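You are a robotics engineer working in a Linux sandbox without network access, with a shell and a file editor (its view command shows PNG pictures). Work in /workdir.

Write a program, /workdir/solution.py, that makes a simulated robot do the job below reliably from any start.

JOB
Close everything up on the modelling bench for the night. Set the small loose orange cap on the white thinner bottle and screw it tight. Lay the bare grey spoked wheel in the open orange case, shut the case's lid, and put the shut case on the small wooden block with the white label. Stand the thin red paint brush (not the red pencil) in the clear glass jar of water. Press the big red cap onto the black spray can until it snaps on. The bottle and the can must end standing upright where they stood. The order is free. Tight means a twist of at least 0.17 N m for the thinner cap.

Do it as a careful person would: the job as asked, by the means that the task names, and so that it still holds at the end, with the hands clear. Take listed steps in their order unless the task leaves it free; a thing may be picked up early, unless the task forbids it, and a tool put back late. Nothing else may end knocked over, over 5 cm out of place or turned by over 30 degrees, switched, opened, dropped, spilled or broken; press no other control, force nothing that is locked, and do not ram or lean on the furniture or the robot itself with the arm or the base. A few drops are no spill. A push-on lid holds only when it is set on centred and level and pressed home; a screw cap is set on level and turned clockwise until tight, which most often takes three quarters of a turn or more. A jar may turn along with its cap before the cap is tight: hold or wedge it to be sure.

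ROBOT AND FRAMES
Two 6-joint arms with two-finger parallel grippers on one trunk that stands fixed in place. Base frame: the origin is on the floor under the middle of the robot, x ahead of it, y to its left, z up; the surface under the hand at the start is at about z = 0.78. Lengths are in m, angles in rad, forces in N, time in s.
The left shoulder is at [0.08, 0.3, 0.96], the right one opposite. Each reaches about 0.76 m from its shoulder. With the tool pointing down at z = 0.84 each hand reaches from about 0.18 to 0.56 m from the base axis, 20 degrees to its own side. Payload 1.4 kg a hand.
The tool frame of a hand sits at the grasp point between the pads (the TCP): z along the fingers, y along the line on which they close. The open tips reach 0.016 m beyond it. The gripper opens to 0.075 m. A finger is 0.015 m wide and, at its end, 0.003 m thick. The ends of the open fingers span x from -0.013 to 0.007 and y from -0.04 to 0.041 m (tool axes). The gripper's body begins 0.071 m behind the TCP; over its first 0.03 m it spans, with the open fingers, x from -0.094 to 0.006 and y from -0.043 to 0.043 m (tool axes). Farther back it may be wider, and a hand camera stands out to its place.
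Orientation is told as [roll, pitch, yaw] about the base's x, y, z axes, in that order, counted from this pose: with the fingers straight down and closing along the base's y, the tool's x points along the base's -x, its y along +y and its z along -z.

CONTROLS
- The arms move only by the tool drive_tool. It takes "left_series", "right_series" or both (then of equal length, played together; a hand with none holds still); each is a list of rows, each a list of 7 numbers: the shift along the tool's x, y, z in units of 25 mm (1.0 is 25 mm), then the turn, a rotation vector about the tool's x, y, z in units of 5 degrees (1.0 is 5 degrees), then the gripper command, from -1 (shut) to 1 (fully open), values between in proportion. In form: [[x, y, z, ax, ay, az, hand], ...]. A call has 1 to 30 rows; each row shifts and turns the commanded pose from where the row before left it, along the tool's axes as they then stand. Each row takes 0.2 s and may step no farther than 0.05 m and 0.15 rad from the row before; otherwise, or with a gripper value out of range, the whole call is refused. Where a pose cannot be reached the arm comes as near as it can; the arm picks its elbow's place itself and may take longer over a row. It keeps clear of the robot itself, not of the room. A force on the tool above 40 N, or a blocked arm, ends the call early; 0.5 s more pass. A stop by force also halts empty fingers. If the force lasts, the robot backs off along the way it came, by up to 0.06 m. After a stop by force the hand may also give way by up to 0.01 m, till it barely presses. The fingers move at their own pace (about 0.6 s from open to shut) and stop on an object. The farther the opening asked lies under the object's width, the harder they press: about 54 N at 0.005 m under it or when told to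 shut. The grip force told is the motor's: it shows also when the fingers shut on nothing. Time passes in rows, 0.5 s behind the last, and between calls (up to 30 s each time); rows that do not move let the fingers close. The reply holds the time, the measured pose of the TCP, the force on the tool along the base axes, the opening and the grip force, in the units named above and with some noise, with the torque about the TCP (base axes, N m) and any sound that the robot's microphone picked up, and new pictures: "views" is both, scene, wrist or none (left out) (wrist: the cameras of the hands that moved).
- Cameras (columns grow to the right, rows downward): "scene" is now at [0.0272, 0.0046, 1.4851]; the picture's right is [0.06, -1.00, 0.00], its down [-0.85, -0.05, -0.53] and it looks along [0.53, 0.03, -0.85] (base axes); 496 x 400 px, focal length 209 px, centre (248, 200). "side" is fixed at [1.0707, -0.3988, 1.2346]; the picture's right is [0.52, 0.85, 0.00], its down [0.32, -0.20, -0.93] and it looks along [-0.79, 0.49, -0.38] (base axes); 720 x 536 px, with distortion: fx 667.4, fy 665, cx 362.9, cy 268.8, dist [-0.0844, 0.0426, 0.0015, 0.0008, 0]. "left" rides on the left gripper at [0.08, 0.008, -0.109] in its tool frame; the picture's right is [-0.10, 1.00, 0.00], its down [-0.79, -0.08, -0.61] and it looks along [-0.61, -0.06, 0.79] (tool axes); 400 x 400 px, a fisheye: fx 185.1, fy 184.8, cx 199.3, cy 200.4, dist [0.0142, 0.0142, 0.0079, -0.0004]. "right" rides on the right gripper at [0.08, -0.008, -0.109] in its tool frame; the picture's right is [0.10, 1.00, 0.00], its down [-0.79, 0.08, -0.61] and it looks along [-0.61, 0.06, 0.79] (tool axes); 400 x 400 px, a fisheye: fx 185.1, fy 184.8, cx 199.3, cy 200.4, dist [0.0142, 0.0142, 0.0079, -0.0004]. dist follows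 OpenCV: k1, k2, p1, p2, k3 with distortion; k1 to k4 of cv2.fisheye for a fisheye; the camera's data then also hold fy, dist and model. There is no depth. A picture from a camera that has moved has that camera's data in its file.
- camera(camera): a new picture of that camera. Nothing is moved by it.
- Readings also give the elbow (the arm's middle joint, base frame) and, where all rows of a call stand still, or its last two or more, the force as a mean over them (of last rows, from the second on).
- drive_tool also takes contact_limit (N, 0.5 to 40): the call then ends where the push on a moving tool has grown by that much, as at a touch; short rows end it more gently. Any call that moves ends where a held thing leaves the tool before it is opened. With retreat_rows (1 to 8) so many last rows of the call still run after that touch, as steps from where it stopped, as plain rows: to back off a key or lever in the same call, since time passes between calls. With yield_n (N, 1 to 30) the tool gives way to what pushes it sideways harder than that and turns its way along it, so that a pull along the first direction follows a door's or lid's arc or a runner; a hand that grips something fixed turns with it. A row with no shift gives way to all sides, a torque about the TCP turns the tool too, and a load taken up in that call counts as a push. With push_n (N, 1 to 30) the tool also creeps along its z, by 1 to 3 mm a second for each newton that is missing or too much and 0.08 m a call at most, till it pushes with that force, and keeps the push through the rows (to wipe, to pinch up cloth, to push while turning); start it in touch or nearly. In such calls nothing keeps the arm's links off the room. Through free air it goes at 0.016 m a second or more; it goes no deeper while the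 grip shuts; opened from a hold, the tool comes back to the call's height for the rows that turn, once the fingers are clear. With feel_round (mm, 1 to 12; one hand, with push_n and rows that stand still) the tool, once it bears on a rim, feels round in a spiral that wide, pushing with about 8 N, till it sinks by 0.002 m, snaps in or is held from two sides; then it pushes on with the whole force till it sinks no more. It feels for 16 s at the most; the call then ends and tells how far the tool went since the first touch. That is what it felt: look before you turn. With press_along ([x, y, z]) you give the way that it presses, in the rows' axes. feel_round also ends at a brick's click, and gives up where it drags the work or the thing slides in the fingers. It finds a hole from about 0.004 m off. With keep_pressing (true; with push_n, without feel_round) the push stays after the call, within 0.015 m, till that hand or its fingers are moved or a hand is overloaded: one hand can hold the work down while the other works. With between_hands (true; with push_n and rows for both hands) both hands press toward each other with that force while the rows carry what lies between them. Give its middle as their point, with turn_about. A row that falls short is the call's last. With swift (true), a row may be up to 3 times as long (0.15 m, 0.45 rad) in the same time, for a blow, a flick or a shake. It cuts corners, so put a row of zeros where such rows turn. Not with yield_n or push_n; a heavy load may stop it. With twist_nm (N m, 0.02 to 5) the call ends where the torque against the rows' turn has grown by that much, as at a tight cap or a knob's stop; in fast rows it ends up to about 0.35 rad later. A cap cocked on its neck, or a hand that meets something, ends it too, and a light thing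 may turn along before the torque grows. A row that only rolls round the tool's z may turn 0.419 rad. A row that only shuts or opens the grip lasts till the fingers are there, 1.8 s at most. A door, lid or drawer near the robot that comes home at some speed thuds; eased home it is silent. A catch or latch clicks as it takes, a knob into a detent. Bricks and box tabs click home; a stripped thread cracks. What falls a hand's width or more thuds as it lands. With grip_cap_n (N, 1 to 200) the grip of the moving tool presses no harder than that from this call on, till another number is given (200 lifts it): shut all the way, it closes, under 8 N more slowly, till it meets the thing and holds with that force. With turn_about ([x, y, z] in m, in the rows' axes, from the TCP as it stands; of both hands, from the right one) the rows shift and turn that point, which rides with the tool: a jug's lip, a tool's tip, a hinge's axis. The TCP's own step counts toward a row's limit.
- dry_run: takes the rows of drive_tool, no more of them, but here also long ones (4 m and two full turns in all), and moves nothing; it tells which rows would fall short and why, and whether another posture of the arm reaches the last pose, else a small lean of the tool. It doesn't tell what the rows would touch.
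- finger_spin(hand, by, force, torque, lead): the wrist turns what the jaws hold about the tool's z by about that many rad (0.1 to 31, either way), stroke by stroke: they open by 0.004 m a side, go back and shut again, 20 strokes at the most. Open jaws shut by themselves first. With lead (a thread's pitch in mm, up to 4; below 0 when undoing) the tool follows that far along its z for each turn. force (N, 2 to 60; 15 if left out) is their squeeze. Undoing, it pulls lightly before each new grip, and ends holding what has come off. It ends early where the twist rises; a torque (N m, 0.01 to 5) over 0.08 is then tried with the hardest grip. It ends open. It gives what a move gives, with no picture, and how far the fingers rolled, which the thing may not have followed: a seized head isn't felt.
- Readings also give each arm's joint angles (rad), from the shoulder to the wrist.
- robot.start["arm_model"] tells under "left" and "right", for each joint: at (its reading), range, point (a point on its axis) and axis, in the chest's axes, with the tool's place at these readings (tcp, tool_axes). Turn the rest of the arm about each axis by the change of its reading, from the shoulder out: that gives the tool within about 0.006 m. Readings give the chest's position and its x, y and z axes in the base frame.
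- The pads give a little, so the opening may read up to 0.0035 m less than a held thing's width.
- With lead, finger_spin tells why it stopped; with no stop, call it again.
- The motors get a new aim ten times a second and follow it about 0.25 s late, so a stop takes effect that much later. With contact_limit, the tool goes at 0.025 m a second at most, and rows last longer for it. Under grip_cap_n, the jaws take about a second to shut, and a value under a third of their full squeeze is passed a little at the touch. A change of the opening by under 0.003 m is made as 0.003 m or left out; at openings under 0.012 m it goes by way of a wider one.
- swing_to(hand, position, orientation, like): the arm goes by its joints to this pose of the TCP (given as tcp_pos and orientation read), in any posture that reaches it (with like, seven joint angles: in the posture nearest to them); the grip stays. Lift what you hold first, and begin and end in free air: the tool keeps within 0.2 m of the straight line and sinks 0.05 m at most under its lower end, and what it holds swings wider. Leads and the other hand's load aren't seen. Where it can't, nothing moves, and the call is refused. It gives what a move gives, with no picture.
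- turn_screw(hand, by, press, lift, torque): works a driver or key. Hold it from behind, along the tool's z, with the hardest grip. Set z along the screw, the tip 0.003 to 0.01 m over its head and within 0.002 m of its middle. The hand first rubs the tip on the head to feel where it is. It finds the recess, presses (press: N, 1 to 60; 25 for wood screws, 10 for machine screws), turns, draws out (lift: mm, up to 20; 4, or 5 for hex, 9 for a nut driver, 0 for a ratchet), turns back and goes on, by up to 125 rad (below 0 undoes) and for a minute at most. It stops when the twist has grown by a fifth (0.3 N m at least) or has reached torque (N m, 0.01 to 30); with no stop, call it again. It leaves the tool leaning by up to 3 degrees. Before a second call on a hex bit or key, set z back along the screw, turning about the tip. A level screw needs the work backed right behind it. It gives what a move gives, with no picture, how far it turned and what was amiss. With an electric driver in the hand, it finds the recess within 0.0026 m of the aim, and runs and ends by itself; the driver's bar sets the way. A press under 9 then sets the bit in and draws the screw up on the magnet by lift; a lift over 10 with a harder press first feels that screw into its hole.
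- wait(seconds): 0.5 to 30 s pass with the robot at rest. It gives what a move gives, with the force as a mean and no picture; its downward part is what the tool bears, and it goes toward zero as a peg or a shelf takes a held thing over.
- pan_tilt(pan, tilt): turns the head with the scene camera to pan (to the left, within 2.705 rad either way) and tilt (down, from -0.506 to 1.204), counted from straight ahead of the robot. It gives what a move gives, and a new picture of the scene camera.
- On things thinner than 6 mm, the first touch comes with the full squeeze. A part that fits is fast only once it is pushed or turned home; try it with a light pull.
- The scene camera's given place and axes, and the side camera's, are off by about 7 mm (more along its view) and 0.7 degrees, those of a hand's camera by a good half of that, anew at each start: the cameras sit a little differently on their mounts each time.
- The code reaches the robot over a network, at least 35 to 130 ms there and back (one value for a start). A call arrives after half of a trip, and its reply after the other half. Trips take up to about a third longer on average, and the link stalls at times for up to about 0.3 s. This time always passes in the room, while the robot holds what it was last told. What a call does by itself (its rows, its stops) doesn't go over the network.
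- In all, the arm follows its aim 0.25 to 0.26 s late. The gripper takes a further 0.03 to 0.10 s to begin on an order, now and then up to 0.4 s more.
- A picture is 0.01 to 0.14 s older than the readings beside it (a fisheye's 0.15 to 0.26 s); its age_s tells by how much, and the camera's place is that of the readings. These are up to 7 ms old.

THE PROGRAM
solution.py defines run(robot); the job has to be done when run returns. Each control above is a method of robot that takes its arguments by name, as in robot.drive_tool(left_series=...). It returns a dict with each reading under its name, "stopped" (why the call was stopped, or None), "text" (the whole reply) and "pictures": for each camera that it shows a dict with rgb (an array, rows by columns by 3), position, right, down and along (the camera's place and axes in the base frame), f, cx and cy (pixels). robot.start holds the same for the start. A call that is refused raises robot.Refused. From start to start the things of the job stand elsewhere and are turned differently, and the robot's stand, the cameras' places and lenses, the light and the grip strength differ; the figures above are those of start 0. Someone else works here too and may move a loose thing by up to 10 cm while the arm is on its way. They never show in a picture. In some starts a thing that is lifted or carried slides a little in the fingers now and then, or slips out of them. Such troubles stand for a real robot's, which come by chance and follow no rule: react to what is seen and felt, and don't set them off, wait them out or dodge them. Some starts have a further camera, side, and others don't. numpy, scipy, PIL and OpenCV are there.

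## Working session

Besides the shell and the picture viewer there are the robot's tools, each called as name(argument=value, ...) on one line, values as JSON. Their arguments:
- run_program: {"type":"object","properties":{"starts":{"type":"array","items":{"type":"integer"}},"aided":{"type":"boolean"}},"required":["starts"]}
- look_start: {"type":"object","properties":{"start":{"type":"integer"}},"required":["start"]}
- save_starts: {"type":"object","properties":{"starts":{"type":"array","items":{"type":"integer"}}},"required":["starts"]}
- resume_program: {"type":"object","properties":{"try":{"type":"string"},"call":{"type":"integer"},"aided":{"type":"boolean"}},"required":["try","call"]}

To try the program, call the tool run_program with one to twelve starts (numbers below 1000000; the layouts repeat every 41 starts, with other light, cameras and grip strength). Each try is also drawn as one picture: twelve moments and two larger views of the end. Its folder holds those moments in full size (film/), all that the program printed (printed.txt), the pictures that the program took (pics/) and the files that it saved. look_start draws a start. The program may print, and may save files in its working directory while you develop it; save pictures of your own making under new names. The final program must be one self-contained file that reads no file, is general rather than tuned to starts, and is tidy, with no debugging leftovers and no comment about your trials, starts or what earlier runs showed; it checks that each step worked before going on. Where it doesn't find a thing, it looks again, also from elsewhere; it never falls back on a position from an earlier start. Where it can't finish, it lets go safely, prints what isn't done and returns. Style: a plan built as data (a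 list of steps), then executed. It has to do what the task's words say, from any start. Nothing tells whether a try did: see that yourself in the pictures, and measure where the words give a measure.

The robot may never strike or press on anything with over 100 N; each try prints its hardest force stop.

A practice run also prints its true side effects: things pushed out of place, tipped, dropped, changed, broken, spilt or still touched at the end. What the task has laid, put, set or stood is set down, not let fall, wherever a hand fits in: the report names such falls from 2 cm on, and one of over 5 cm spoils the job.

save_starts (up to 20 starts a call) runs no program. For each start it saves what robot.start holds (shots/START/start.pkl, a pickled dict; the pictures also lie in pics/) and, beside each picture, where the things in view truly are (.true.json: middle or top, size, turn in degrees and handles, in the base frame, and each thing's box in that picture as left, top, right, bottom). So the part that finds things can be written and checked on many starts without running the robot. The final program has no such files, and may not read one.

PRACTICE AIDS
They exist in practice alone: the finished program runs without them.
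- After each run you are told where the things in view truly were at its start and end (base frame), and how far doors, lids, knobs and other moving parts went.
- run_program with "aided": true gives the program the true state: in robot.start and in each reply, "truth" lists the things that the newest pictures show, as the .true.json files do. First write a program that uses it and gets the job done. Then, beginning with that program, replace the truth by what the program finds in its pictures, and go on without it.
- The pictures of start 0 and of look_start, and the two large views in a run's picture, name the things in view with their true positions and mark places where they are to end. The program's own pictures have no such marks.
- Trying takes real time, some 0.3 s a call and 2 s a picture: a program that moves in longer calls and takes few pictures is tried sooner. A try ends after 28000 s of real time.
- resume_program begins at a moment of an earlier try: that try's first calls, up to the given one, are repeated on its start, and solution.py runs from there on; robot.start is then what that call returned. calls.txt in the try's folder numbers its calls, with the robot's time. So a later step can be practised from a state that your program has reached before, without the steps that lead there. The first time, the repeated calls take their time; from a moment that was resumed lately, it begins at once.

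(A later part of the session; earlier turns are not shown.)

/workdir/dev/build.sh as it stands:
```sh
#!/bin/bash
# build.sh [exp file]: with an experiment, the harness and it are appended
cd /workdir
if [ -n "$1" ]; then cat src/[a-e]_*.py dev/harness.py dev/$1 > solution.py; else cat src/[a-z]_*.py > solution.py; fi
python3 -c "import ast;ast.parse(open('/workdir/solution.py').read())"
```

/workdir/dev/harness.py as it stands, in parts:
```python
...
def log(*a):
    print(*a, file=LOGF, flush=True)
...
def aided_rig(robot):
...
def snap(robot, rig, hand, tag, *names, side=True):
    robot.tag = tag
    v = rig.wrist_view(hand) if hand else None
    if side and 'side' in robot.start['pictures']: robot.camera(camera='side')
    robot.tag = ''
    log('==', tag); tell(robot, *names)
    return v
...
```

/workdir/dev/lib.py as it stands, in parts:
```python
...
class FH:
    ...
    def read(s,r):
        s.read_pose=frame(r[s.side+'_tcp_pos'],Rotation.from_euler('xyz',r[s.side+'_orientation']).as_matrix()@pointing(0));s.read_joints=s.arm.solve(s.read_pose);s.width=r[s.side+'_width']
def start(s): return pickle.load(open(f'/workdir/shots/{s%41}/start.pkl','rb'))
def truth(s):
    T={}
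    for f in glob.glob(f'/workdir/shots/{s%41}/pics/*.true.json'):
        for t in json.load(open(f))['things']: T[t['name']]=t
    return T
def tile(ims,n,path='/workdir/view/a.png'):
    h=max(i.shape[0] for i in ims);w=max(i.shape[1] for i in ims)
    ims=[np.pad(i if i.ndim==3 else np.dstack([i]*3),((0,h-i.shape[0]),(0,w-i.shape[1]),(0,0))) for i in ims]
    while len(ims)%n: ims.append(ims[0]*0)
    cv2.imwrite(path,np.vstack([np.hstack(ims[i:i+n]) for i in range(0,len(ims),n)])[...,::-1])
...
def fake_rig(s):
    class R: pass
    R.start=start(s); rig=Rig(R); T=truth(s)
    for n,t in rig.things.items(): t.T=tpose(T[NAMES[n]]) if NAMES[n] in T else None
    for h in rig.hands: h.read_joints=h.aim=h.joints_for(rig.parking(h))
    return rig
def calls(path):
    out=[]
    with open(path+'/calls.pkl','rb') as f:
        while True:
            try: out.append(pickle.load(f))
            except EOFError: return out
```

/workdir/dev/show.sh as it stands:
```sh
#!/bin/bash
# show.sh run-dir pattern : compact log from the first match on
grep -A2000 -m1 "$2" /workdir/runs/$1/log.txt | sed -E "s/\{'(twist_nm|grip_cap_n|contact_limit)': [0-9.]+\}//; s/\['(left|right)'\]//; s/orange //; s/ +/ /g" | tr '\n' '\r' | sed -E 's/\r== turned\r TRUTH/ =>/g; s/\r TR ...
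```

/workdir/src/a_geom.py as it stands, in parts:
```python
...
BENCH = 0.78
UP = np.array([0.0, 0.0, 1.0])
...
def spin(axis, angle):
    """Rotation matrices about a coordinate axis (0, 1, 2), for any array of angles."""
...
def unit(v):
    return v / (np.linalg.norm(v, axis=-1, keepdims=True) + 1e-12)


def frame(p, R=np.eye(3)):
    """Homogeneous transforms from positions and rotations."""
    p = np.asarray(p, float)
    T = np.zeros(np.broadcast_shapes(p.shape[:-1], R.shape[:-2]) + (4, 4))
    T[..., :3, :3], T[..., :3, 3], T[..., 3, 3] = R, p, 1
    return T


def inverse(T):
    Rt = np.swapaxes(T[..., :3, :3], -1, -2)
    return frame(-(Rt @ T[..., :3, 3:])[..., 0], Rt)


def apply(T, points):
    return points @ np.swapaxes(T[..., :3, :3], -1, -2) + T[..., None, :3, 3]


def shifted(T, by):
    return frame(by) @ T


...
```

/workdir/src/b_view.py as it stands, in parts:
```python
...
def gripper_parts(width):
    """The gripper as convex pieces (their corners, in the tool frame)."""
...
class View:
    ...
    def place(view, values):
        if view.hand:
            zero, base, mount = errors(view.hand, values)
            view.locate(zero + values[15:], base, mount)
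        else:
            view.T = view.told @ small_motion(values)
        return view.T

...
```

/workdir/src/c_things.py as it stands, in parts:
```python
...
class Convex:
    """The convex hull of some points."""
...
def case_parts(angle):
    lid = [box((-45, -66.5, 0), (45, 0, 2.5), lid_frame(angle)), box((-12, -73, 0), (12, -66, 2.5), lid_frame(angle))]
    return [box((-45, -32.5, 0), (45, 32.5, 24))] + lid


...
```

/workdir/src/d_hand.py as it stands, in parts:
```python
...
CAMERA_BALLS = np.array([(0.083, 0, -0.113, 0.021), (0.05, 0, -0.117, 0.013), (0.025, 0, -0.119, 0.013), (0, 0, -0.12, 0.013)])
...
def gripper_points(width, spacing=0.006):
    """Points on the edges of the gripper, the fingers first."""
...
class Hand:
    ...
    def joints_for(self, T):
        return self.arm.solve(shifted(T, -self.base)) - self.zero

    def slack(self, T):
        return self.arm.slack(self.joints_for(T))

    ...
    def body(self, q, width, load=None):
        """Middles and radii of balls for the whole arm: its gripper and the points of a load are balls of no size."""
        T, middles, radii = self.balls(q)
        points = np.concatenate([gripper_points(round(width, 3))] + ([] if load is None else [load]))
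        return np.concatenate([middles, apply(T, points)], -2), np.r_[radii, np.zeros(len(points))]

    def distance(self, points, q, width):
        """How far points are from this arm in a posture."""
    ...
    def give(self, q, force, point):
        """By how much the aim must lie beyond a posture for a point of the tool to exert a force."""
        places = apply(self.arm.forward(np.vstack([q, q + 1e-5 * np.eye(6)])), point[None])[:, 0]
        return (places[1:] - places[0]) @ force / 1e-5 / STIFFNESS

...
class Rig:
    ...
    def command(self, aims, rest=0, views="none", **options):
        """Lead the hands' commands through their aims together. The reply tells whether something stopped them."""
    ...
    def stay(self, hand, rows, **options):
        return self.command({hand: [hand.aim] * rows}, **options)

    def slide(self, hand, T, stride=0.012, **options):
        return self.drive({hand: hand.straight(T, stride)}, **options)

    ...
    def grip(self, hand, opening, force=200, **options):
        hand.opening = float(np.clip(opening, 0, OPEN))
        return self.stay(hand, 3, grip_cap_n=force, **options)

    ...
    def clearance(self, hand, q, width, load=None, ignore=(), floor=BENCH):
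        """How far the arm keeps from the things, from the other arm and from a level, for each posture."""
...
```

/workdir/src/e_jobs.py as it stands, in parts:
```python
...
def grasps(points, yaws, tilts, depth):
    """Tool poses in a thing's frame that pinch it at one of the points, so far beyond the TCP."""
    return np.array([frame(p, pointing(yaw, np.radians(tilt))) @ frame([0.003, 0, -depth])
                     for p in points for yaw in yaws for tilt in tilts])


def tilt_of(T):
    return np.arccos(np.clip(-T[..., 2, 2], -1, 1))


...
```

```bash
cd /workdir; head -5 runs/013_start0/calls.txt; wc -l runs/013_start0/calls.txt; dev/show.sh 013_start0 "pressed 15" 46 200
```

```text
1 1.0 s drive_tool
2 2.1 s drive_tool
3 3.7 s drive_tool
4 5.9 s drive_tool
5 8.3 s drive_tool
186 runs/013_start0/calls.txt
== pressed 15 => cap [ 427 -233 893] y84.0 t1 | bottle [ 427 -234 838] y167.0 t0 
 #62 t151.1 r n5 p[ 426.3 -240.6 905. ] F[-3. -1. 13.] M[ 0.07 -0.21 0.11] w24.8 g54  => cap [ 427 -233 893] y65.0 t1 | bottle [ 427 -233 838] y167.0 t1 
 #64 t152.7 r n5 p[ 425.2 -240.3 905.3] F[-2. 0. 13.] M[ 0.01 -0.18 0.08] w24.8 g53  => cap [ 428 -233 893] y45.0 t1 | bottle [ 427 -233 838] y166.0 t1 
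 #66 t154.3 r n5 p[ 424.1 -238.9 905.4] F[-4. 1. 12.] M[ 0.02 -0.16 0.08] w24.8 g54  => cap [ 428 -233 893] y25.0 t1 | bottle [ 427 -233 838] y166.0 t1 
 #68 t155.9 r n5 p[ 423.1 -237.5 905.5] F[-3. -0. 13.] M[-0.09 -0.17 0.1 ] w24.8 g54  => cap [ 428 -233 893] y5.0 t1 | bottle [ 427 -233 838] y165.0 t1 
 #70 t157.6 r n5 p[ 422.9 -238.4 907. ] F[-6. -0. 0.] M[-0.06 -0.01 0.02] w24.8 g55 
 #71 t159.4 r n3 p[ 422.9 -238.1 907. ] F[1. 0. 0.] M[-0.01 0. 0.03] w44.8 g0 
 #72 t162.6 r n13 p[ 428.3 -239.4 906.5] F[5. 1. 1.] M[ 0.05 0.05 -0.08] w44.8 g0 
 #73 t163.9 r n3 p[ 428.1 -239.3 906.4] F[ 1. -0. 0.] M[0.03 0.03 0. ] w24.8 g54 
 #74 t164.9 r n2 p[ 428.1 -239.3 906.4] F[ 1. 0. -0.] M[-0.02 0.03 -0.01] w24.8 g54 
== regripped => cap [ 427 -233 893] y5.0 t0 | bottle [ 427 -233 838] y165.0 t0 
 #76 t166.8 r n6 p[ 427.1 -239.1 904.3] F[ 1. -0. 14.] M[ 0.2 -0.02 0. ] w24.8 g55 
== pressed 15 => cap [ 427 -233 892] y5.0 t0 | bottle [ 427 -233 838] y165.0 t0 
 #78 t168.4 r n5 p[ 426.3 -239.7 904.5] F[-5. -2. 11.] M[ 0.01 -0.26 0.13] w24.8 g54  => cap [ 427 -232 892] y-14.0 t1 | bottle [ 427 -232 838] y162.0 t0 
 #80 t170.1 r n5 p[ 426.7 -235.2 904.9] F[-5. -1. 12.] M[ 0.07 -0.12 0.15] w24.8 g54  => cap [ 429 -228 892] y-34.0 t0 | bottle [ 429 -228 838] y143.0 t0 
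 #82 t171.7 r n5 p[ 428.6 -235.6 905.1] F[-6. -1. 12.] M[-0.07 -0.09 0.14] w24.8 g54  => cap [ 432 -230 892] y-54.0 t0 | bottle [ 432 -230 838] y124.0 t0 
 #84 t173.4 r n5 p[ 428.1 -236.1 905.4] F[ 1. -0. 13.] M[0.05 0.04 0.17] w24.8 g54  => cap [ 433 -232 892] y-74.0 t0 | bottle [ 433 -232 838] y105.0 t0 
 #86 t175.1 r n5 p[ 424.1 -237.4 907.6] F[-6. -1. -1.] M[-0.03 -0.05 0.05] w24.8 g54 
 #87 t177.3 r n3 p[ 424.6 -236.8 907.4] F[-0. 0. 0.] M[-0.01 0.02 -0.02] w44.8 g0 
 #88 t180.5 r n13 p[ 428.5 -238.7 906.4] F[ 1. -1. 0.] M[ 0.07 -0.02 -0.08] w44.8 g0 
 #89 t181.9 r n3 p[ 428.6 -238.2 906.6] F[3. 0. 0.] M[-0.05 0.05 0.03] w24.6 g54 
 #90 t182.8 r n2 p[ 428.6 -238.2 906.6] F[3. 1. 0.] M[ 0.03 0.04 -0.05] w24.6 g54 
== regripped => cap [ 432 -243 893] y-78.0 t2 | bottle [ 434 -243 839] y100.0 t2 
 #92 t184.7 r n6 p[ 426. -239.2 901.8] F[ 2. 1. 26.] M[-0.11 0.16 -0.02] w24.6 g54 
== pressed 28 => cap [ 433 -243 893] y-78.0 t2 | bottle [ 434 -243 838] y100.0 t2 
 #94 t187.1 r n5 p[ 426.8 -240.8 902.2] F[-0. 0. 24.] M[-0.13 0.12 0.25] w24.6 g54  => cap [ 431 -246 893] y-97.0 t2 | bottle [ 433 -246 838] y85.0 t2 
 #96 t188.8 r n5 p[ 427.9 -242.5 903.6] F[-1. 0. 25.] M[0.09 0.07 0.18] w24.6 g54  => cap [ 428 -248 893] y-116.0 t3 | bottle [ 429 -250 838] y65.0 t2 
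 #98 t190.4 r n5 p[ 426.2 -243.8 904.1] F[-3. -1. 25.] M[-0.01 0. 0.18] w24.6 g53  => cap [ 423 -249 893] y-136.0 t4 | bottle [ 424 -252 839] y45.0 t3 
 #100 t192.0 r n5 p[ 423.6 -244.6 904.6] F[-2. -1. 26.] M[ 0.13 -0.03 0.19] w24.6 g54  => cap [ 418 -249 893] y-156.0 t4 | bottle [ 418 -252 839] y25.0 t3 
 #102 t193.7 r n5 p[ 423.1 -242.6 907.6] F[-4. -1. -0.] M[-0.13 -0.02 0.05] w24.6 g53 
 #103 t195.0 r n3 p[ 423. -239.7 907.3] F[-2. -0. -1.] M[-0.09 0.05 0.06] w44.5 g0 
 #104 t198.2 r n13 p[ 428.1 -240.5 906.7] F[6. 3. 1.] M[-0.04 0.07 -0.05] w44.5 g0 
 #105 t199.5 r n3 p[ 427.8 -239.3 906.6] F[ 2. 1. -1.] M[-0.04 0.03 -0.02] w0.0 g38 
 #106 t200.5 r n2 p[ 427.8 -239.3 906.7] F[2. 1. 0.] M[-0.06 0. -0.02] w0.0 g39 
== regripped => cap [ 421 -255 894] y128.0 t7 | bottle [ 428 -254 840] y-51.0 t7 
 #108 t202.4 r n6 p[ 388.9 -232.2 848.1] F[-1. 0. 2.] M[-0.05 0. 0.02] w0.0 g38 
== pressed 28 => cap [ 436 -253 892] y128.0 t0 | bottle [ 436 -253 838] y-51.0 t0 
 #110 t204.0 r n5 p[ 394.8 -229.6 846. ] F[-4. -2. 1.] M[0.01 0.06 0.07] w0.0 g39  => cap [ 436 -253 892] y128.0 t0 | bottle [ 436 -253 838] y-51.0 t0 
 #112 t205.6 r n5 p[ 405.8 -227.2 846. ] F[-9. -2. -0.] M[-0.01 -0.07 0.07] w0.0 g38  => cap [ 436 -253 892] y128.0 t0 | bottle [ 436 -253 838] y-51.0 t0 
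 #114 t207.5 r n5 p[ 414.7 -227. 846.3] F[2. 1. 0.] M[0.02 0.08 0. ] w0.0 g40  => cap [ 435 -258 893] y128.0 t2 | bottle [ 435 -256 839] y-51.0 t2 
 #116 t209.1 r n5 p[ 419.8 -229.8 846. ] F[-8. 1. 1.] M[ 0.04 0.02 -0.02] w0.0 g38  => cap [ 432 -264 894] y128.0 t6 | bottle [ 434 -259 840] y-50.0 t5 
 #118 t210.7 r n5 p[ 422.9 -234.6 901.2] F[ 0. -0. -4.] M[ 0.05 -0.01 0.02] w0.0 g38 
 #119 t212.1 r n3 p[ 423.2 -235.5 901.5] F[ 1. 1. -2.] M[ 0.01 0. -0.05] w45.1 g0 
 #120 t215.2 r n13 p[ 428.2 -239.6 906.6] F[4. 1. 0.] M[-0.01 0.03 -0.06] w45.1 g0 
 #121 t216.6 r n3 p[ 428.8 -238.4 906.9] F[3. 1. 0.] M[-0.01 0.02 -0.02] w0.0 g39 
 #122 t217.6 r n2 p[ 428.8 -238.4 906.9] F[3. 1. 0.] M[ 0.01 0.02 -0.03] w0.0 g39 
```

```bash
cd /workdir; grep -n " 164.9 s\| 163.9 s" runs/013_start0/calls.txt; cat > dev/exp9.py <<'EOF'
def run(robot):
    robot, rig = aided_rig(robot); th = rig.things
    cap, bottle = th['orange cap'], th['bottle']; hand = rig.hands[1]
    snap(robot, rig, hand, 'begin', 'orange cap', 'bottle')
    P = hand.pose
    A = frame(robot.truth['thinner cap']['centre']); point = apply(inverse(P), A[None, :3, 3])[0]
    def at(angles): return hand.joints_for(A @ frame(np.zeros(3), spin(2, -np.radians(angles))) @ inverse(A) @ P)
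    def aims(angles, forces): return [q + hand.give(q, -UP * f, point) for q, f in zip(at(angles), forces)]
    force = 38
    rig.command({hand: aims(np.zeros(8), np.linspace(0, force, 9)[1:])}, rest=4)
    snap(robot, rig, None, 'pressed %d' % force, 'orange cap', 'bottle')
    for a in range(0, 48, 3):
        r = rig.command({hand: aims(a + np.array([1.5, 3]), [force] * 2)}, rest=4)
        snap(robot, rig, None, 'turned', 'orange cap', 'bottle')
        log('   lag %.2f' % np.degrees(hand.aim[5] - hand.read_joints[5]), 'q6 %.2f' % np.degrees(hand.read_joints[5]))
        if r['stopped']: break
    rig.command({hand: aims(np.full(6, 46), np.linspace(force, 0, 7)[1:])}, rest=1)
    rig.grip(hand, 0.045); rig.slide(hand, shifted(hand.pose, UP * 0.03))
    snap(robot, rig, hand, 'end', 'orange cap', 'bottle')
EOF
dev/build.sh exp9.py
```

```text
115:115 163.9 s drive_tool
116:116 164.9 s drive_tool
```

resume_program(try="013_start0", call=116, aided=true)

```text
start 0: the program ran to its end; ended at 205 s after 42 calls; force stops 0; side effects: none; picture: runs/014_start0/film.png
truly, at the start (base frame, m): thinner bottle middle [0.43, -0.235, 0.838], turned -108.0 degrees; grey spoked wheel middle [0.316, -0.145, 0.787], turned 50.0 degrees; parts case top [0.351, -0.018, 0.782], turned 118.0 degrees; parts case lid middle [0.314, -0.037, 0.839], turned to 100.0 degrees (shut 0.0, open 115.0); orange parts case middle [0.351, -0.018, 0.792], turned 118.0 degrees; wooden display base middle [0.512, -0.01, 0.789], turned 168.0 degrees; red paint brush middle [0.327, 0.291, 0.783], turned 131.0 degrees; rinsing jar middle [0.679, 0.144, 0.822], turned -11.0 degrees; spray can middle [0.538, 0.139, 0.869], turned 18.0 degrees; thinner cap middle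 [0.51, -0.22, 0.787], turned -90.0 degrees; lid middle [0.55, 0.26, 0.806], turned -90.0 degrees; timer dial middle [0.625, -0.335, 0.828], turned to 0.0 degrees (shut 0.0, open 355.0); kitchen timer middle [0.625, -0.335, 0.797], turned -90.0 degrees; steel parts dish middle [0.645, -0.455, 0.801], turned -90.0 degrees; black computer mouse middle [0.68, -0.219, 0.801], turned -87.0 degrees; left mouse button middle [0.703, -0.2, 0.81], turned to -0.0 degrees (shut 0.0, open 2.0)
truly, at the end (base frame, m): thinner bottle middle [0.438, -0.234, 0.838], turned 142.0 degrees; grey spoked wheel middle [0.316, -0.145, 0.787], turned 50.0 degrees; parts case top [0.351, -0.018, 0.782], turned 118.0 degrees; parts case lid middle [0.314, -0.037, 0.839], turned to 100.0 degrees (shut 0.0, open 115.0); orange parts case middle [0.351, -0.018, 0.792], turned 118.0 degrees; wooden display base middle [0.512, -0.01, 0.789], turned 168.0 degrees; red paint brush middle [0.327, 0.291, 0.783], turned 131.0 degrees; rinsing jar middle [0.679, 0.144, 0.822], turned -11.0 degrees; spray can middle [0.538, 0.139, 0.869], turned 18.0 degrees; thinner cap middle [0.438, -0.234, 0.892], turned -44.0 degrees; timer dial middle [0.625, -0.335, 0.828], turned to 0.0 degrees (shut 0.0, open 355.0); kitchen timer middle [0.625, -0.335, 0.797], turned -90.0 degrees; black computer mouse middle [0.68, -0.219, 0.801], turned -87.0 degrees; left mouse button middle [0.703, -0.2, 0.81], turned to -0.0 degrees (shut 0.0, open 2.0); right mouse button middle [0.706, -0.235, 0.81], turned to -0.0 degrees (shut 0.0, open 2.0); steel parts dish middle [0.645, -0.455, 0.801], turned -90.0 degrees
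truly, parts that move: parts case lid turns from 0 (shut) to 115 (open) degrees: 100 at the start, 100 to 100 on the way, 100 at the end; timer dial turns from 0 (shut) to 355 (open) degrees: 0 at the start, 0 to 0 on the way, 0 at the end; left mouse button turns from 0 (shut) to 2 (open) degrees: -0 at the start, -0 to -0 on the way, -0 at the end; right mouse button turns from 0 (shut) to 2 (open) degrees: -0 at the start, -0 to -0 on the way, -0 at the end; scroll wheel turns from 0 (shut) to 360 (open) degrees: 0 at the start, 0 to 0 on the way, 0 at the end
```

```bash
cd /workdir; dev/show.sh 014_start0 "begin" 46 200
```

```text
== begin => cap [ 427 -233 893] y5.0 t0 | bottle [ 427 -233 838] y165.0 t0 
 #4 t170.1 r n12 p[ 423.5 -239.4 897.4] F[ 2. 0. 33.] M[ 0.08 -0.17 0.06] w24.8 g54 
== pressed 38 => cap [ 427 -233 892] y5.0 t0 | bottle [ 427 -233 838] y165.0 t0 
 #6 t171.9 r n6 p[ 423.1 -239.2 897.3] F[-3. -2. 31.] M[ 0.06 -0.12 0.13] w24.8 g55  => cap [ 427 -233 892] y3.0 t0 | bottle [ 427 -233 838] y165.0 t0 
 lag 0.71 q6 -92.20
 #8 t173.7 r n6 p[ 423.1 -239.5 897.4] F[-4. -1. 32.] M[ 0.04 -0.24 0.11] w24.8 g54  => cap [ 427 -233 892] y-1.0 t0 | bottle [ 427 -233 838] y165.0 t0 
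 lag 0.46 q6 -88.94
 #10 t175.6 r n6 p[ 422.6 -239.4 897.4] F[-3. -2. 31.] M[ 0.06 -0.18 0.1 ] w24.8 g54  => cap [ 427 -233 892] y-3.0 t0 | bottle [ 427 -233 838] y165.0 t0 
 lag 0.88 q6 -86.38
 #12 t177.4 r n6 p[ 422.6 -239. 897.4] F[-3. -2. 31.] M[ 0.11 -0.23 0.1 ] w24.8 g54  => cap [ 427 -233 892] y-6.0 t0 | bottle [ 427 -233 838] y165.0 t0 
 lag 0.73 q6 -83.25
 #14 t179.2 r n6 p[ 422.4 -238.9 897.5] F[-3. -2. 32.] M[ 0.16 -0.19 0.09] w24.8 g54  => cap [ 427 -233 892] y-9.0 t0 | bottle [ 427 -233 838] y165.0 t0 
 lag 0.59 q6 -80.17
 #16 t181.1 r n6 p[ 422.4 -239. 897.4] F[-3. -2. 32.] M[ 0.14 -0.16 0.11] w24.8 g54  => cap [ 427 -233 892] y-12.0 t0 | bottle [ 427 -233 838] y164.0 t0 
 lag 0.93 q6 -77.57
 #18 t182.9 r n6 p[ 422.4 -239. 897.5] F[-4. -2. 32.] M[ 0.17 -0.22 0.16] w24.8 g54  => cap [ 427 -232 892] y-15.0 t0 | bottle [ 427 -233 838] y164.0 t0 
 lag 1.04 q6 -74.75
 #20 t184.7 r n6 p[ 422.6 -239.2 897.5] F[-2. -1. 32.] M[ 0.16 -0.18 0.19] w24.8 g54  => cap [ 427 -232 892] y-18.0 t0 | bottle [ 427 -232 838] y163.0 t0 
 lag 1.15 q6 -71.95
 #22 t186.5 r n6 p[ 422.6 -238.7 897.8] F[-4. -2. 31.] M[ 0.16 -0.25 0.2 ] w24.8 g54  => cap [ 427 -232 892] y-20.0 t1 | bottle [ 427 -232 838] y162.0 t0 
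 lag 1.33 q6 -69.23
 #24 t188.4 r n6 p[ 422.5 -239.1 897.9] F[-3. -1. 31.] M[ 0.15 -0.25 0.17] w24.8 g54  => cap [ 427 -232 892] y-23.0 t0 | bottle [ 427 -232 838] y161.0 t0 
 lag 1.17 q6 -66.20
 #26 t190.2 r n6 p[ 422.3 -239.1 897.9] F[-4. -1. 31.] M[ 0.14 -0.15 0.17] w24.8 g54  => cap [ 427 -232 892] y-26.0 t0 | bottle [ 427 -232 838] y160.0 t0 
 lag 1.47 q6 -63.62
 #28 t192.0 r n6 p[ 422.3 -238.3 897.9] F[-4. -1. 32.] M[ 0.13 -0.28 0.18] w24.8 g54  => cap [ 427 -231 892] y-29.0 t0 | bottle [ 427 -231 838] y157.0 t0 
 lag 1.29 q6 -60.59
 #30 t193.8 r n6 p[ 422.1 -237.9 897.9] F[-3. -1. 31.] M[ 0.13 -0.2 0.18] w24.8 g54  => cap [ 427 -231 892] y-32.0 t0 | bottle [ 427 -231 838] y154.0 t0 
 lag 1.18 q6 -57.64
 #32 t195.7 r n6 p[ 422.2 -237.4 897.9] F[-3. -0. 32.] M[ 0.12 -0.24 0.23] w24.8 g54  => cap [ 427 -230 892] y-35.0 t0 | bottle [ 427 -231 838] y152.0 t0 
 lag 1.29 q6 -54.92
 #34 t197.5 r n6 p[ 422. -236.7 897.8] F[-3. -1. 31.] M[ 0.13 -0.24 0.18] w24.8 g54  => cap [ 428 -230 892] y-38.0 t0 | bottle [ 427 -230 838] y149.0 t0 
 lag 1.33 q6 -52.14
 #36 t199.4 r n6 p[ 421.9 -236.2 897.9] F[-1. -0. 32.] M[ 0.2 -0.22 0.24] w24.8 g54  => cap [ 428 -229 892] y-41.0 t0 | bottle [ 427 -230 838] y146.0 t0 
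 lag 1.21 q6 -49.21
 #38 t201.4 r n7 p[ 424.7 -237.3 907.2] F[-2. 1. -0.] M[-0.02 0.01 -0.01] w24.8 g54 
 #39 t202.8 r n3 p[ 424.7 -237.4 907.3] F[-1. 0. -1.] M[ 0.03 0.02 -0.04] w44.8 g0 
 #40 t203.9 r n3 p[ 425. -236.8 939.2] F[5. 2. 0.] M[-0.02 -0.06 0.01] w44.8 g0 
 #41 t204.9 r n2 p[ 425.1 -237.4 939.4] F[ 1. 0. -1.] M[-0.01 -0.02 -0.02] w44.8 g0 
== end => cap [ 438 -234 892] y-44.0 t0 | bottle [ 438 -234 838] y142.0 t0 
```

```bash
cd /workdir; cat > dev/t12.py <<'EOF'
exec(open('/workdir/dev/lib.py').read())
for s in range(0,40):
    rig=fake_rig(s); L,R=rig.hands; th=rig.things; b=th['bottle']; th['orange cap'].T=None
    done=len(sys.argv)>1
    if done:
        th['wheel'].T=None; th['case'].parts=case_parts(0); th['case'].T=shifted(th['block'].T,UP*0.018); th['red cap'].T=shifted(th['can'].T,UP*0.135)
    B=frame(b.place)
    G=grasps([(0,0,z) for z in (0.03,0.045,0.06,0.07,0.078)],np.radians(np.arange(-130,10,10)),range(40,95,5),0.008)
    P=B@G; ok=L.slack(P)>0.04; P=P[ok]
    q=L.joints_for(P)
    room=rig.clearance(L,q,0.075,ignore=(b,)) if len(P) else np.zeros(0)
    P,q,room=P[room>0.005],q[room>0.005],room[room>0.005]
    if not len(P): print(s,'no left grasp',ok.sum()); continue
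    mid,rad=L.body(q,0.05)
    best=(-1,)
    for tilt in (0,10,20):
        for yaw in np.radians(np.arange(-150,151,15)):
            T=B@grasps([(0,0,0.114)],yaw-np.radians([0,20,40]),[tilt],0.010)
            if R.slack(T).min()<0.04: continue
            d=np.min([(R.distance(mid,qq,0.026)-rad).min(-1) for qq in R.joints_for(T[[0,2]])],0)
            sc=np.minimum(d,room); k=np.argmax(sc)
            if sc[k]>best[0]: best=(sc[k],d[k],room[k],tilt,np.degrees(yaw),np.degrees(tilt_of(P[k])),np.degrees(np.arctan2(P[k][1,2],P[k][0,2])),P[k][2,3]-BENCH)
        if best[0]>0.015: break
    print(s,'r %.2f'%np.linalg.norm(b.place[:2]-[0.06,0.3]),'n',len(P),'clear %.0f hands %.0f room %.0f | right tilt %d yaw %.0f | left tilt %.0f yaw %.0f z %.3f'%(best[0]*1e3,best[1]*1e3,best[2]*1e3,*best[3:]) if len(best)>1 else 'no right',flush=True)
EOF
time timeout 550 python3 dev/t12.py
```

```text
0 r 0.65 n 188 clear 7 hands 7 room 10 | right tilt 0 yaw 15 | left tilt 70 yaw -10 z 0.070
1 r 0.58 n 150 clear 2 hands 2 room 5 | right tilt 0 yaw -45 | left tilt 75 yaw -110 z 0.077
2 r 0.57 n 186 clear 7 hands 7 room 10 | right tilt 0 yaw -45 | left tilt 70 yaw -60 z 0.070
3 r 0.61 n 209 clear 7 hands 7 room 10 | right tilt 0 yaw -45 | left tilt 70 yaw -60 z 0.070
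4 r 0.55 n 228 clear 6 hands 6 room 6 | right tilt 0 yaw 15 | left tilt 70 yaw -10 z 0.078
5 r 0.56 n 227 clear 7 hands 7 room 10 | right tilt 0 yaw 15 | left tilt 70 yaw 0 z 0.070
6 r 0.53 n 187 clear 7 hands 7 room 10 | right tilt 0 yaw 15 | left tilt 70 yaw -10 z 0.070
7 r 0.59 n 196 clear 6 hands 7 room 6 | right tilt 0 yaw -45 | left tilt 70 yaw -60 z 0.070
8 r 0.67 n 97 clear 7 hands 7 room 10 | right tilt 0 yaw -60 | left tilt 70 yaw -80 z 0.070
9 r 0.47 n 266 clear 7 hands 7 room 10 | right tilt 0 yaw 15 | left tilt 70 yaw -10 z 0.070
10 r 0.53 n 357 clear 9 hands 9 room 10 | right tilt 0 yaw -30 | left tilt 70 yaw -50 z 0.070
11 r 0.64 n 151 clear 7 hands 7 room 10 | right tilt 0 yaw 15 | left tilt 70 yaw -10 z 0.070
12 r 0.58 n 205 clear 4 hands 4 room 6 | right tilt 0 yaw 30 | left tilt 70 yaw 0 z 0.078
13 r 0.61 n 251 clear 7 hands 7 room 10 | right tilt 0 yaw -45 | left tilt 70 yaw -60 z 0.070
14 r 0.53 n 245 clear 7 hands 7 room 10 | right tilt 0 yaw 15 | left tilt 70 yaw 0 z 0.070
15 r 0.52 n 337 clear 9 hands 9 room 10 | right tilt 0 yaw -30 | left tilt 70 yaw -50 z 0.070
16 r 0.62 n 293 clear 9 hands 9 room 10 | right tilt 0 yaw -30 | left tilt 70 yaw -50 z 0.070
17 r 0.59 n 248 clear 7 hands 7 room 10 | right tilt 0 yaw 15 | left tilt 70 yaw 0 z 0.070
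18 r 0.72 n 39 clear 9 hands 9 room 10 | right tilt 0 yaw -30 | left tilt 70 yaw -50 z 0.070
19 r 0.61 n 168 clear 6 hands 6 room 10 | right tilt 0 yaw 15 | left tilt 70 yaw 0 z 0.070
20 r 0.63 n 121 clear 6 hands 6 room 10 | right tilt 0 yaw 15 | left tilt 70 yaw 0 z 0.070
21 r 0.63 n 248 clear 9 hands 9 room 10 | right tilt 0 yaw -30 | left tilt 70 yaw -50 z 0.070
22 r 0.64 n 193 clear 7 hands 7 room 10 | right tilt 0 yaw -60 | left tilt 70 yaw -80 z 0.070
23 r 0.58 n 204 clear 7 hands 7 room 10 | right tilt 0 yaw 15 | left tilt 70 yaw 0 z 0.070
24 r 0.52 n 62 clear 2 hands 2 room 5 | right tilt 0 yaw -45 | left tilt 70 yaw -60 z 0.078
25 r 0.58 n 239 clear 8 hands 8 room 10 | right tilt 0 yaw -30 | left tilt 70 yaw -50 z 0.070
26 r 0.66 n 182 clear 7 hands 7 room 10 | right tilt 0 yaw -60 | left tilt 70 yaw -80 z 0.070
27 r 0.67 n 142 clear 2 hands 2 room 5 | right tilt 10 yaw -30 | left tilt 75 yaw -50 z 0.077
28 r 0.65 n 109 clear 7 hands 7 room 10 | right tilt 0 yaw 15 | left tilt 70 yaw -10 z 0.070
29 r 0.54 n 220 clear 9 hands 9 room 10 | right tilt 0 yaw -30 | left tilt 70 yaw -50 z 0.070
30 r 0.55 n 205 clear 5 hands 10 room 5 | right tilt 0 yaw -45 | left tilt 75 yaw -70 z 0.077
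31 r 0.65 n 213 clear 7 hands 7 room 10 | right tilt 0 yaw 15 | left tilt 70 yaw -10 z 0.070
32 r 0.64 n 244 clear 7 hands 7 room 10 | right tilt 0 yaw 15 | left tilt 70 yaw -10 z 0.070
33 r 0.61 n 149 clear 9 hands 9 room 10 | right tilt 0 yaw -30 | left tilt 70 yaw -50 z 0.070
34 r 0.55 n 102 clear 5 hands 7 room 5 | right tilt 0 yaw -30 | left tilt 70 yaw -50 z 0.078
35 r 0.64 n 252 clear 7 hands 7 room 10 | right tilt 0 yaw -60 | left tilt 70 yaw -80 z 0.070
36 r 0.70 n 66 clear 3 hands 3 room 5 | right tilt 10 yaw 15 | left tilt 75 yaw -10 z 0.077
37 r 0.57 n 272 clear 7 hands 7 room 10 | right tilt 0 yaw 15 | left tilt 70 yaw -10 z 0.070
38 r 0.62 n 215 clear 5 hands 10 room 5 | right tilt 0 yaw -30 | left tilt 75 yaw -40 z 0.077
39 r 0.64 n 246 clear 9 hands 9 room 10 | right tilt 0 yaw -30 | left tilt 70 yaw -50 z 0.070
real	4m4.992s
user	4m1.433s
sys	0m2.750s
```

```bash
cd /workdir; tail -7 runs/014_start0/calls.txt; cat > dev/exp10.py <<'EOF'
def run(robot):
    robot, rig = aided_rig(robot); th = rig.things
    cap, bottle = th['orange cap'], th['bottle']; hand = rig.hands[1]
    snap(robot, rig, hand, 'begin', 'orange cap', 'bottle')
    hand.opening = 0.045
    rig.stay(hand, 1)
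    for k in range(4):
        snap(robot, rig, None, 'open', 'orange cap', 'bottle')
        robot.wait(seconds=0.5)
    snap(robot, rig, hand, 'open', 'orange cap', 'bottle')
    rig.slide(hand, shifted(hand.pose, UP * 0.03))
    snap(robot, rig, hand, 'end', 'orange cap', 'bottle')
EOF
dev/build.sh exp10.py
```

```text
152 199.4 s drive_tool
153 199.4 s camera
154 201.4 s drive_tool
155 202.8 s drive_tool
156 203.9 s drive_tool
157 204.9 s drive_tool
158 204.9 s camera
```

resume_program(try="014_start0", call=154, aided=true)

```text
start 0: the program ran to its end; ended at 212 s after 17 calls; force stops 0; side effects: none; picture: runs/015_start0/film.png
truly, at the start (base frame, m): thinner bottle middle [0.43, -0.235, 0.838], turned -108.0 degrees; grey spoked wheel middle [0.316, -0.145, 0.787], turned 50.0 degrees; parts case top [0.351, -0.018, 0.782], turned 118.0 degrees; parts case lid middle [0.314, -0.037, 0.839], turned to 100.0 degrees (shut 0.0, open 115.0); orange parts case middle [0.351, -0.018, 0.792], turned 118.0 degrees; wooden display base middle [0.512, -0.01, 0.789], turned 168.0 degrees; red paint brush middle [0.327, 0.291, 0.783], turned 131.0 degrees; rinsing jar middle [0.679, 0.144, 0.822], turned -11.0 degrees; spray can middle [0.538, 0.139, 0.869], turned 18.0 degrees; thinner cap middle [0.51, -0.22, 0.787], turned -90.0 degrees; lid middle [0.55, 0.26, 0.806], turned -90.0 degrees; timer dial middle [0.625, -0.335, 0.828], turned to 0.0 degrees (shut 0.0, open 355.0); kitchen timer middle [0.625, -0.335, 0.797], turned -90.0 degrees; steel parts dish middle [0.645, -0.455, 0.801], turned -90.0 degrees; black computer mouse middle [0.68, -0.219, 0.801], turned -87.0 degrees; left mouse button middle [0.703, -0.2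, 0.81], turned to -0.0 degrees (shut 0.0, open 2.0)
truly, at the end (base frame, m): thinner bottle middle [0.438, -0.234, 0.838], turned 142.0 degrees; grey spoked wheel middle [0.316, -0.145, 0.787], turned 50.0 degrees; parts case top [0.351, -0.018, 0.782], turned 118.0 degrees; parts case lid middle [0.314, -0.037, 0.839], turned to 100.0 degrees (shut 0.0, open 115.0); orange parts case middle [0.351, -0.018, 0.792], turned 118.0 degrees; wooden display base middle [0.512, -0.01, 0.789], turned 168.0 degrees; red paint brush middle [0.327, 0.291, 0.783], turned 131.0 degrees; rinsing jar middle [0.679, 0.144, 0.822], turned -11.0 degrees; spray can middle [0.538, 0.139, 0.869], turned 18.0 degrees; thinner cap middle [0.438, -0.234, 0.892], turned -44.0 degrees; timer dial middle [0.625, -0.335, 0.828], turned to 0.0 degrees (shut 0.0, open 355.0); kitchen timer middle [0.625, -0.335, 0.797], turned -90.0 degrees; black computer mouse middle [0.68, -0.219, 0.801], turned -87.0 degrees; left mouse button middle [0.703, -0.2, 0.81], turned to -0.0 degrees (shut 0.0, open 2.0); right mouse button middle [0.706, -0.235, 0.81], turned to -0.0 degrees (shut 0.0, open 2.0); steel parts dish middle [0.645, -0.455, 0.801], turned -90.0 degrees
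truly, parts that move: parts case lid turns from 0 (shut) to 115 (open) degrees: 100 at the start, 100 to 100 on the way, 100 at the end; timer dial turns from 0 (shut) to 355 (open) degrees: 0 at the start, 0 to 0 on the way, 0 at the end; left mouse button turns from 0 (shut) to 2 (open) degrees: -0 at the start, -0 to -0 on the way, -0 at the end; right mouse button turns from 0 (shut) to 2 (open) degrees: -0 at the start, -0 to -0 on the way, -0 at the end; scroll wheel turns from 0 (shut) to 360 (open) degrees: 0 at the start, 0 to 0 on the way, 0 at the end
```

```bash
cd /workdir; dev/show.sh 015_start0 "begin" 46 200; cat > dev/t13.py <<'EOF'
exec(open('/workdir/dev/lib.py').read())
C=calls('/workdir/runs/015_start0'); ims=[]
for n,k,r,tag in C:
    P=r.get('pictures',{})
    if n=='start': continue
    if 'side' in P: ims.append(cv2.resize(P['side']['rgb'][290:450,110:270],(400,400),interpolation=cv2.INTER_CUBIC))
    if 'right' in P: ims.append(cv2.resize(P['right']['rgb'][110:310,100:300],(400,400),interpolation=cv2.INTER_CUBIC))
print(len(ims)); tile([ims[i] for i in (0,1,2,6,7,8)],3)
EOF
python3 dev/t13.py
```

```text
== begin => cap [ 427 -230 893] y-41.0 t1 | bottle [ 427 -230 839] y146.0 t1 
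 #4 t204.5 r n1 p[ 425.3 -237.1 907.6] F[-4. -1. -2.] M[-0.03 0. -0.02] w44.8 g0 
== open => cap [ 437 -233 892] y-44.0 t0 | bottle [ 437 -233 838] y142.0 t0 
 #6 t205.6 wait {'seconds': 0.5} 
== open => cap [ 437 -233 892] y-44.0 t0 | bottle [ 437 -233 838] y142.0 t0 
 #8 t206.7 wait {'seconds': 0.5} 
== open => cap [ 437 -233 892] y-44.0 t0 | bottle [ 437 -233 838] y142.0 t0 
 #10 t207.8 wait {'seconds': 0.5} 
== open => cap [ 437 -233 892] y-44.0 t0 | bottle [ 437 -233 838] y142.0 t0 
 #12 t209.0 wait {'seconds': 0.5} 
 #13 t209.9 r n2 p[ 425.6 -237.1 907.8] F[-2. -0. -1.] M[ 0.03 -0.03 -0.01] w44.8 g0 
== open => cap [ 437 -233 892] y-44.0 t0 | bottle [ 437 -233 838] y142.0 t0 
 #15 t211.2 r n3 p[ 427.3 -236.7 940.2] F[-1. 1. -2.] M[-0.01 -0.05 -0.04] w44.8 g0 
 #16 t212.2 r n2 p[ 427.4 -236.7 940.3] F[-1. 0. -2.] M[ 0.01 -0.05 -0.04] w44.8 g0 
== end => cap [ 438 -234 892] y-44.0 t0 | bottle [ 438 -234 838] y142.0 t0 
10
```

View /workdir/view/a.png

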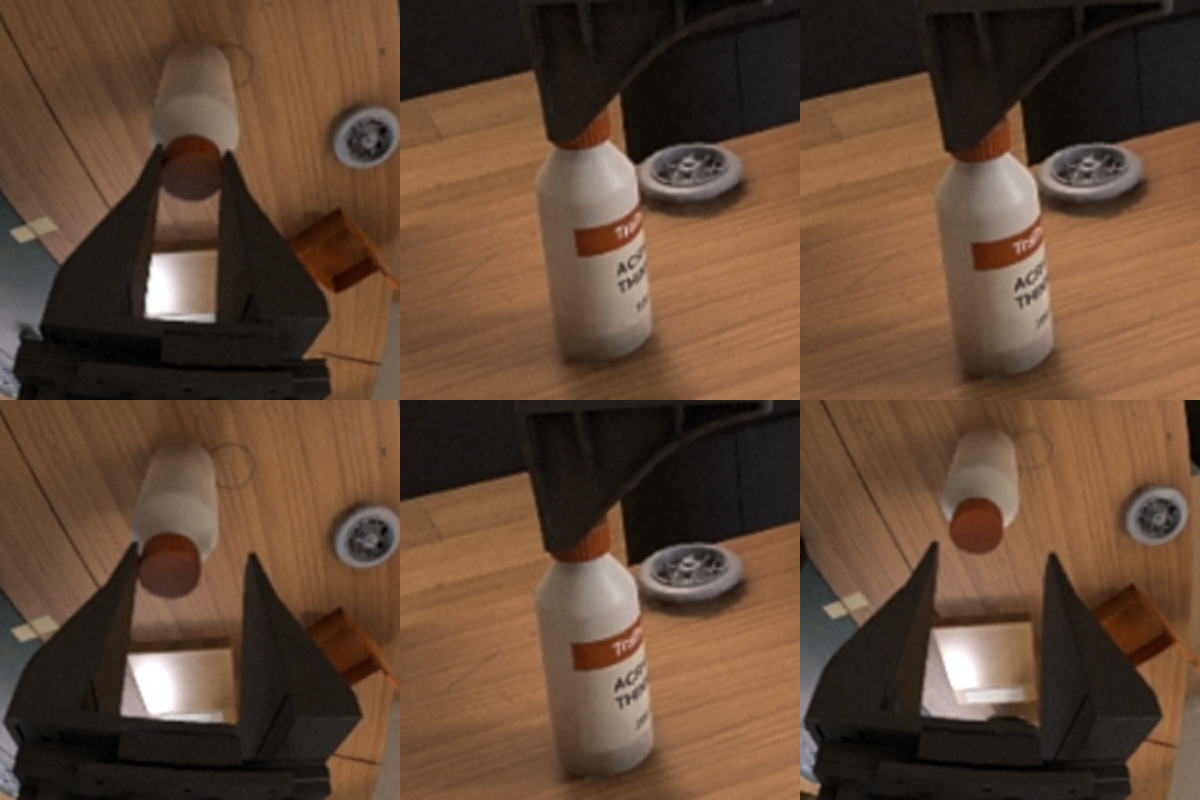

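```bash
cd /workdir
cat > dev/t14.py <<'EOF'
exec(open('/workdir/dev/lib.py').read())
def pts(T,w):
    p=gripper_points(w,0.003); return np.r_[apply(T,p),apply(T,CAMERA_BALLS[:,:3])],np.r_[np.zeros(len(p)),CAMERA_BALLS[:,3]]
def dist(A,wa,B,wb):
    p,r=pts(A,wa); l=apply(inverse(B),p)
    d=np.min([Convex(x).distance(l) for x in gripper_parts(wb)]+[np.linalg.norm(l-c[:3],axis=1)-c[3] for c in CAMERA_BALLS],0)
    return (d-r).min()
for lt,z in ((70,0.07),(75,0.078),(65,0.06)):
  L=grasps([(0,0,z)],[0],[lt],0.010)[0]
  print('left',lt,z,'cam low',apply(L,CAMERA_BALLS[:1,:3])[0,2]-0.021)
  for lean in (0,-10,-20,-30):
    print(lean,[round(1e3*min(dist(R,0.04,L,0.044),dist(L,0.044,R,0.04))) for a in np.radians(np.arange(0,181,15)) for R in grasps([(0,0,0.115)],[a],[lean],0.010)])
EOF
python3 dev/t14.py
```

```text
left 70 0.07 cam low 0.01025491224146913
0 [9, 5, 3, -2, -5, -6, -8, -9, -18, -19, -19, -18, -18]
-10 [9, 5, 3, 3, -2, -4, -9, -9, -17, -19, -20, -19, -18]
-20 [9, 4, 4, 0, 2, -3, -9, -12, -18, -19, -21, -24, -20]
-30 [8, 5, 4, 4, 2, -2, -9, -14, -18, -19, -19, -19, -19]
left 75 0.078 cam low 0.0057651214867501695
0 [9, 5, 4, 3, 1, 0, -1, -8, -15, -18, -18, -17, -17]
-10 [8, 4, 3, -3, 3, 2, -2, -9, -15, -19, -19, -18, -18]
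-20 [3, 4, 4, 4, 2, 1, -4, -12, -17, -19, -19, -19, -19]
-30 [9, 4, 4, 3, 2, -1, -5, -14, -19, -19, -19, -22, -19]
left 65 0.06 cam low 0.013039576508954102
0 [9, 4, -3, -8, -10, -11, -10, -17, -18, -19, -19, -19, -18]
-10 [9, 4, 3, -3, -7, -10, -10, -15, -19, -18, -23, -20, -19]
-20 [9, 4, 4, 2, -3, -9, -10, -13, -19, -19, -25, -28, -24]
-30 [7, 4, 4, 3, -2, -7, -11, -14, -18, -19, -20, -19, -19]
```

```bash
cd /workdir; cat > dev/t14.py <<'EOF'
exec(open('/workdir/dev/lib.py').read())
def pts(T,w):
    p=gripper_points(w,0.003); return np.r_[apply(T,p),apply(T,CAMERA_BALLS[:,:3])],np.r_[np.zeros(len(p)),CAMERA_BALLS[:,3]]
def dist(A,wa,B,wb):
    p,r=pts(A,wa); l=apply(inverse(B),p)
    d=np.min([Convex(x).distance(l) for x in gripper_parts(wb)]+[np.linalg.norm(l-c[:3],axis=1)-c[3] for c in CAMERA_BALLS],0)
    return (d-r).min()
for lt,z,lift in ((70,0.066,0),(75,0.077,0),(70,0.05,0.02),(75,0.05,0.035)):
  L=grasps([(0,0,z)],[0],[lt],0.012)[0]
  print('left',lt,z,'cam low',apply(L,CAMERA_BALLS[:1,:3])[0,2]-0.021+lift)
  for lean in (10,0,-10):
   for w in (0.026,0.034):
    print(lean,w,[round(1e3*min(dist(R,w,L,0.044),dist(L,0.044,R,w))) for a in np.radians(np.arange(0,50,10)) for R in grasps([(0,0,0.116)],[a],[lean],0.010)],end='  ')
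   print()
EOF
python3 dev/t14.py; python3 - <<'EOF'
import pickle
s=pickle.load(open('/workdir/shots/0/start.pkl','rb'))
print({k:v for k,v in s['arm_model']['right'].items() if k in('tcp','tool_axes')}, s['arm_model']['right']['point'][-2:])
EOF
```

```text
left 70 0.066 cam low 0.006938952528120466
10 0.026 [9, 8, 3, 1, -1]  10 0.034 [9, 7, 2, -1, -3]  
0 0.026 [9, 7, 8, 8, 3]  0 0.034 [9, 7, 8, 6, 3]  
-10 0.026 [9, 6, 7, 9, 10]  -10 0.034 [9, 6, 7, 7, 8]  
left 75 0.077 cam low 0.005282759576955207
10 0.026 [6, 4, 2, 3, 2]  10 0.034 [6, 4, 2, 3, 2]  
0 0.026 [9, 8, 6, 2, 7]  0 0.034 [9, 8, 6, 2, 7]  
-10 0.026 [10, 10, 9, 5, -1]  -10 0.034 [10, 8, 7, 5, -1]  
left 70 0.05 cam low 0.010938952528120466
10 0.026 [11, 10, 6, 4, 3]  10 0.034 [11, 10, 5, 2, 2]  
0 0.026 [9, 9, 10, 10, 7]  0 0.034 [9, 9, 10, 9, 5]  
-10 0.026 [12, 11, 10, 11, 11]  -10 0.034 [12, 11, 10, 11, 10]  
left 75 0.05 cam low 0.013282759576955214
10 0.026 [12, 11, 9, 9, 8]  10 0.034 [12, 11, 9, 9, 8]  
0 0.026 [16, 15, 13, 9, 13]  0 0.034 [16, 15, 13, 9, 12]  
-10 0.026 [19, 17, 17, 12, 6]  -10 0.034 [19, 17, 14, 12, 6]  
{'tcp': [0.3971, -0.2995, -0.0746], 'tool_axes': [[-0.9999, -0.0102, -0.0027], [-0.0102, 0.9999, -0.007], [0.0028, -0.007, -1.0]]} [[0.4802, -0.2976, 0.0919], [0.4408, -0.2981, 0.0565]]
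```

```bash
cd /workdir; cat > dev/t14.py <<'EOF'
exec(open('/workdir/dev/lib.py').read())
from scipy.spatial import cKDTree
rng=np.random.default_rng(0)
@functools.cache
def surf(w):
    out=[]
    for part in gripper_parts(w):
        for s in ConvexHull(part).simplices:
            a,b,c=part[s]; n=int(max(np.linalg.norm(a-b),np.linalg.norm(a-c),np.linalg.norm(b-c))/0.003)+2
            u,v=np.meshgrid(np.linspace(0,1,n),np.linspace(0,1,n)); k=u+v<=1.0001
            out.append(a+u[k,None]*(b-a)+v[k,None]*(c-a))
    for c in CAMERA_BALLS: out.append(c[:3]+c[3]*unit(rng.normal(size=(400,3))))
    return np.unique(np.concatenate(out).round(3),axis=0)
tree=cKDTree(surf(0.044))
for lt,z in ((70,0.066),(75,0.077)):
  L=grasps([(0,0,z)],[0],[lt],0.012)[0]
  for lean in (10,0,-10):
    o=[]
    for a in np.radians([0,15,30]):
        R=grasps([(0,0,0.116)],[a],[lean],0.010)[0]; p=surf(0.034); d,j=tree.query(apply(inverse(L)@R,p),distance_upper_bound=0.05); k=np.argmin(d)
        o.append('%.0f R%s L%s'%(d[k]*1e3,(p[k]*1e3).round().astype(int),(tree.data[j[k]]*1e3).round().astype(int)))
    print(lt,lean,' | '.join(o))
EOF
python3 dev/t14.py
```

```text
70 10 15 R[ 92  -4 -94] L[ -78   -4 -140] | 6 R[  8  41 -52] L[-92  34 -60] | 0 R[  8  41 -52] L[-92  25 -62]
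70 0 15 R[  2 -20  16] L[-35 -22 -20] | 10 R[ 2 20 16] L[-35  22 -20] | 7 R[  8  41 -50] L[-92  30 -60]
70 -10 14 R[  2 -20  16] L[-35 -22 -20] | 10 R[ 2 20 16] L[-35  22 -20] | 9 R[ 2 21 13] L[-39  22 -24]
75 10 13 R[  2 -20  16] L[-22 -22  -6] | 10 R[ 2 20 16] L[-25  22 -11] | 5 R[  8  42 -55] L[-87  25 -57]
75 0 13 R[  2 -20  16] L[-22 -22  -6] | 9 R[ 2 20 16] L[-26  22 -12] | 9 R[ 2 21 13] L[-30  22 -16]
75 -10 13 R[  2 -20  16] L[-23 -22  -8] | 9 R[ 2 20 16] L[-27  22 -13] | 9 R[ 1 20 16] L[-28  22 -14]
```

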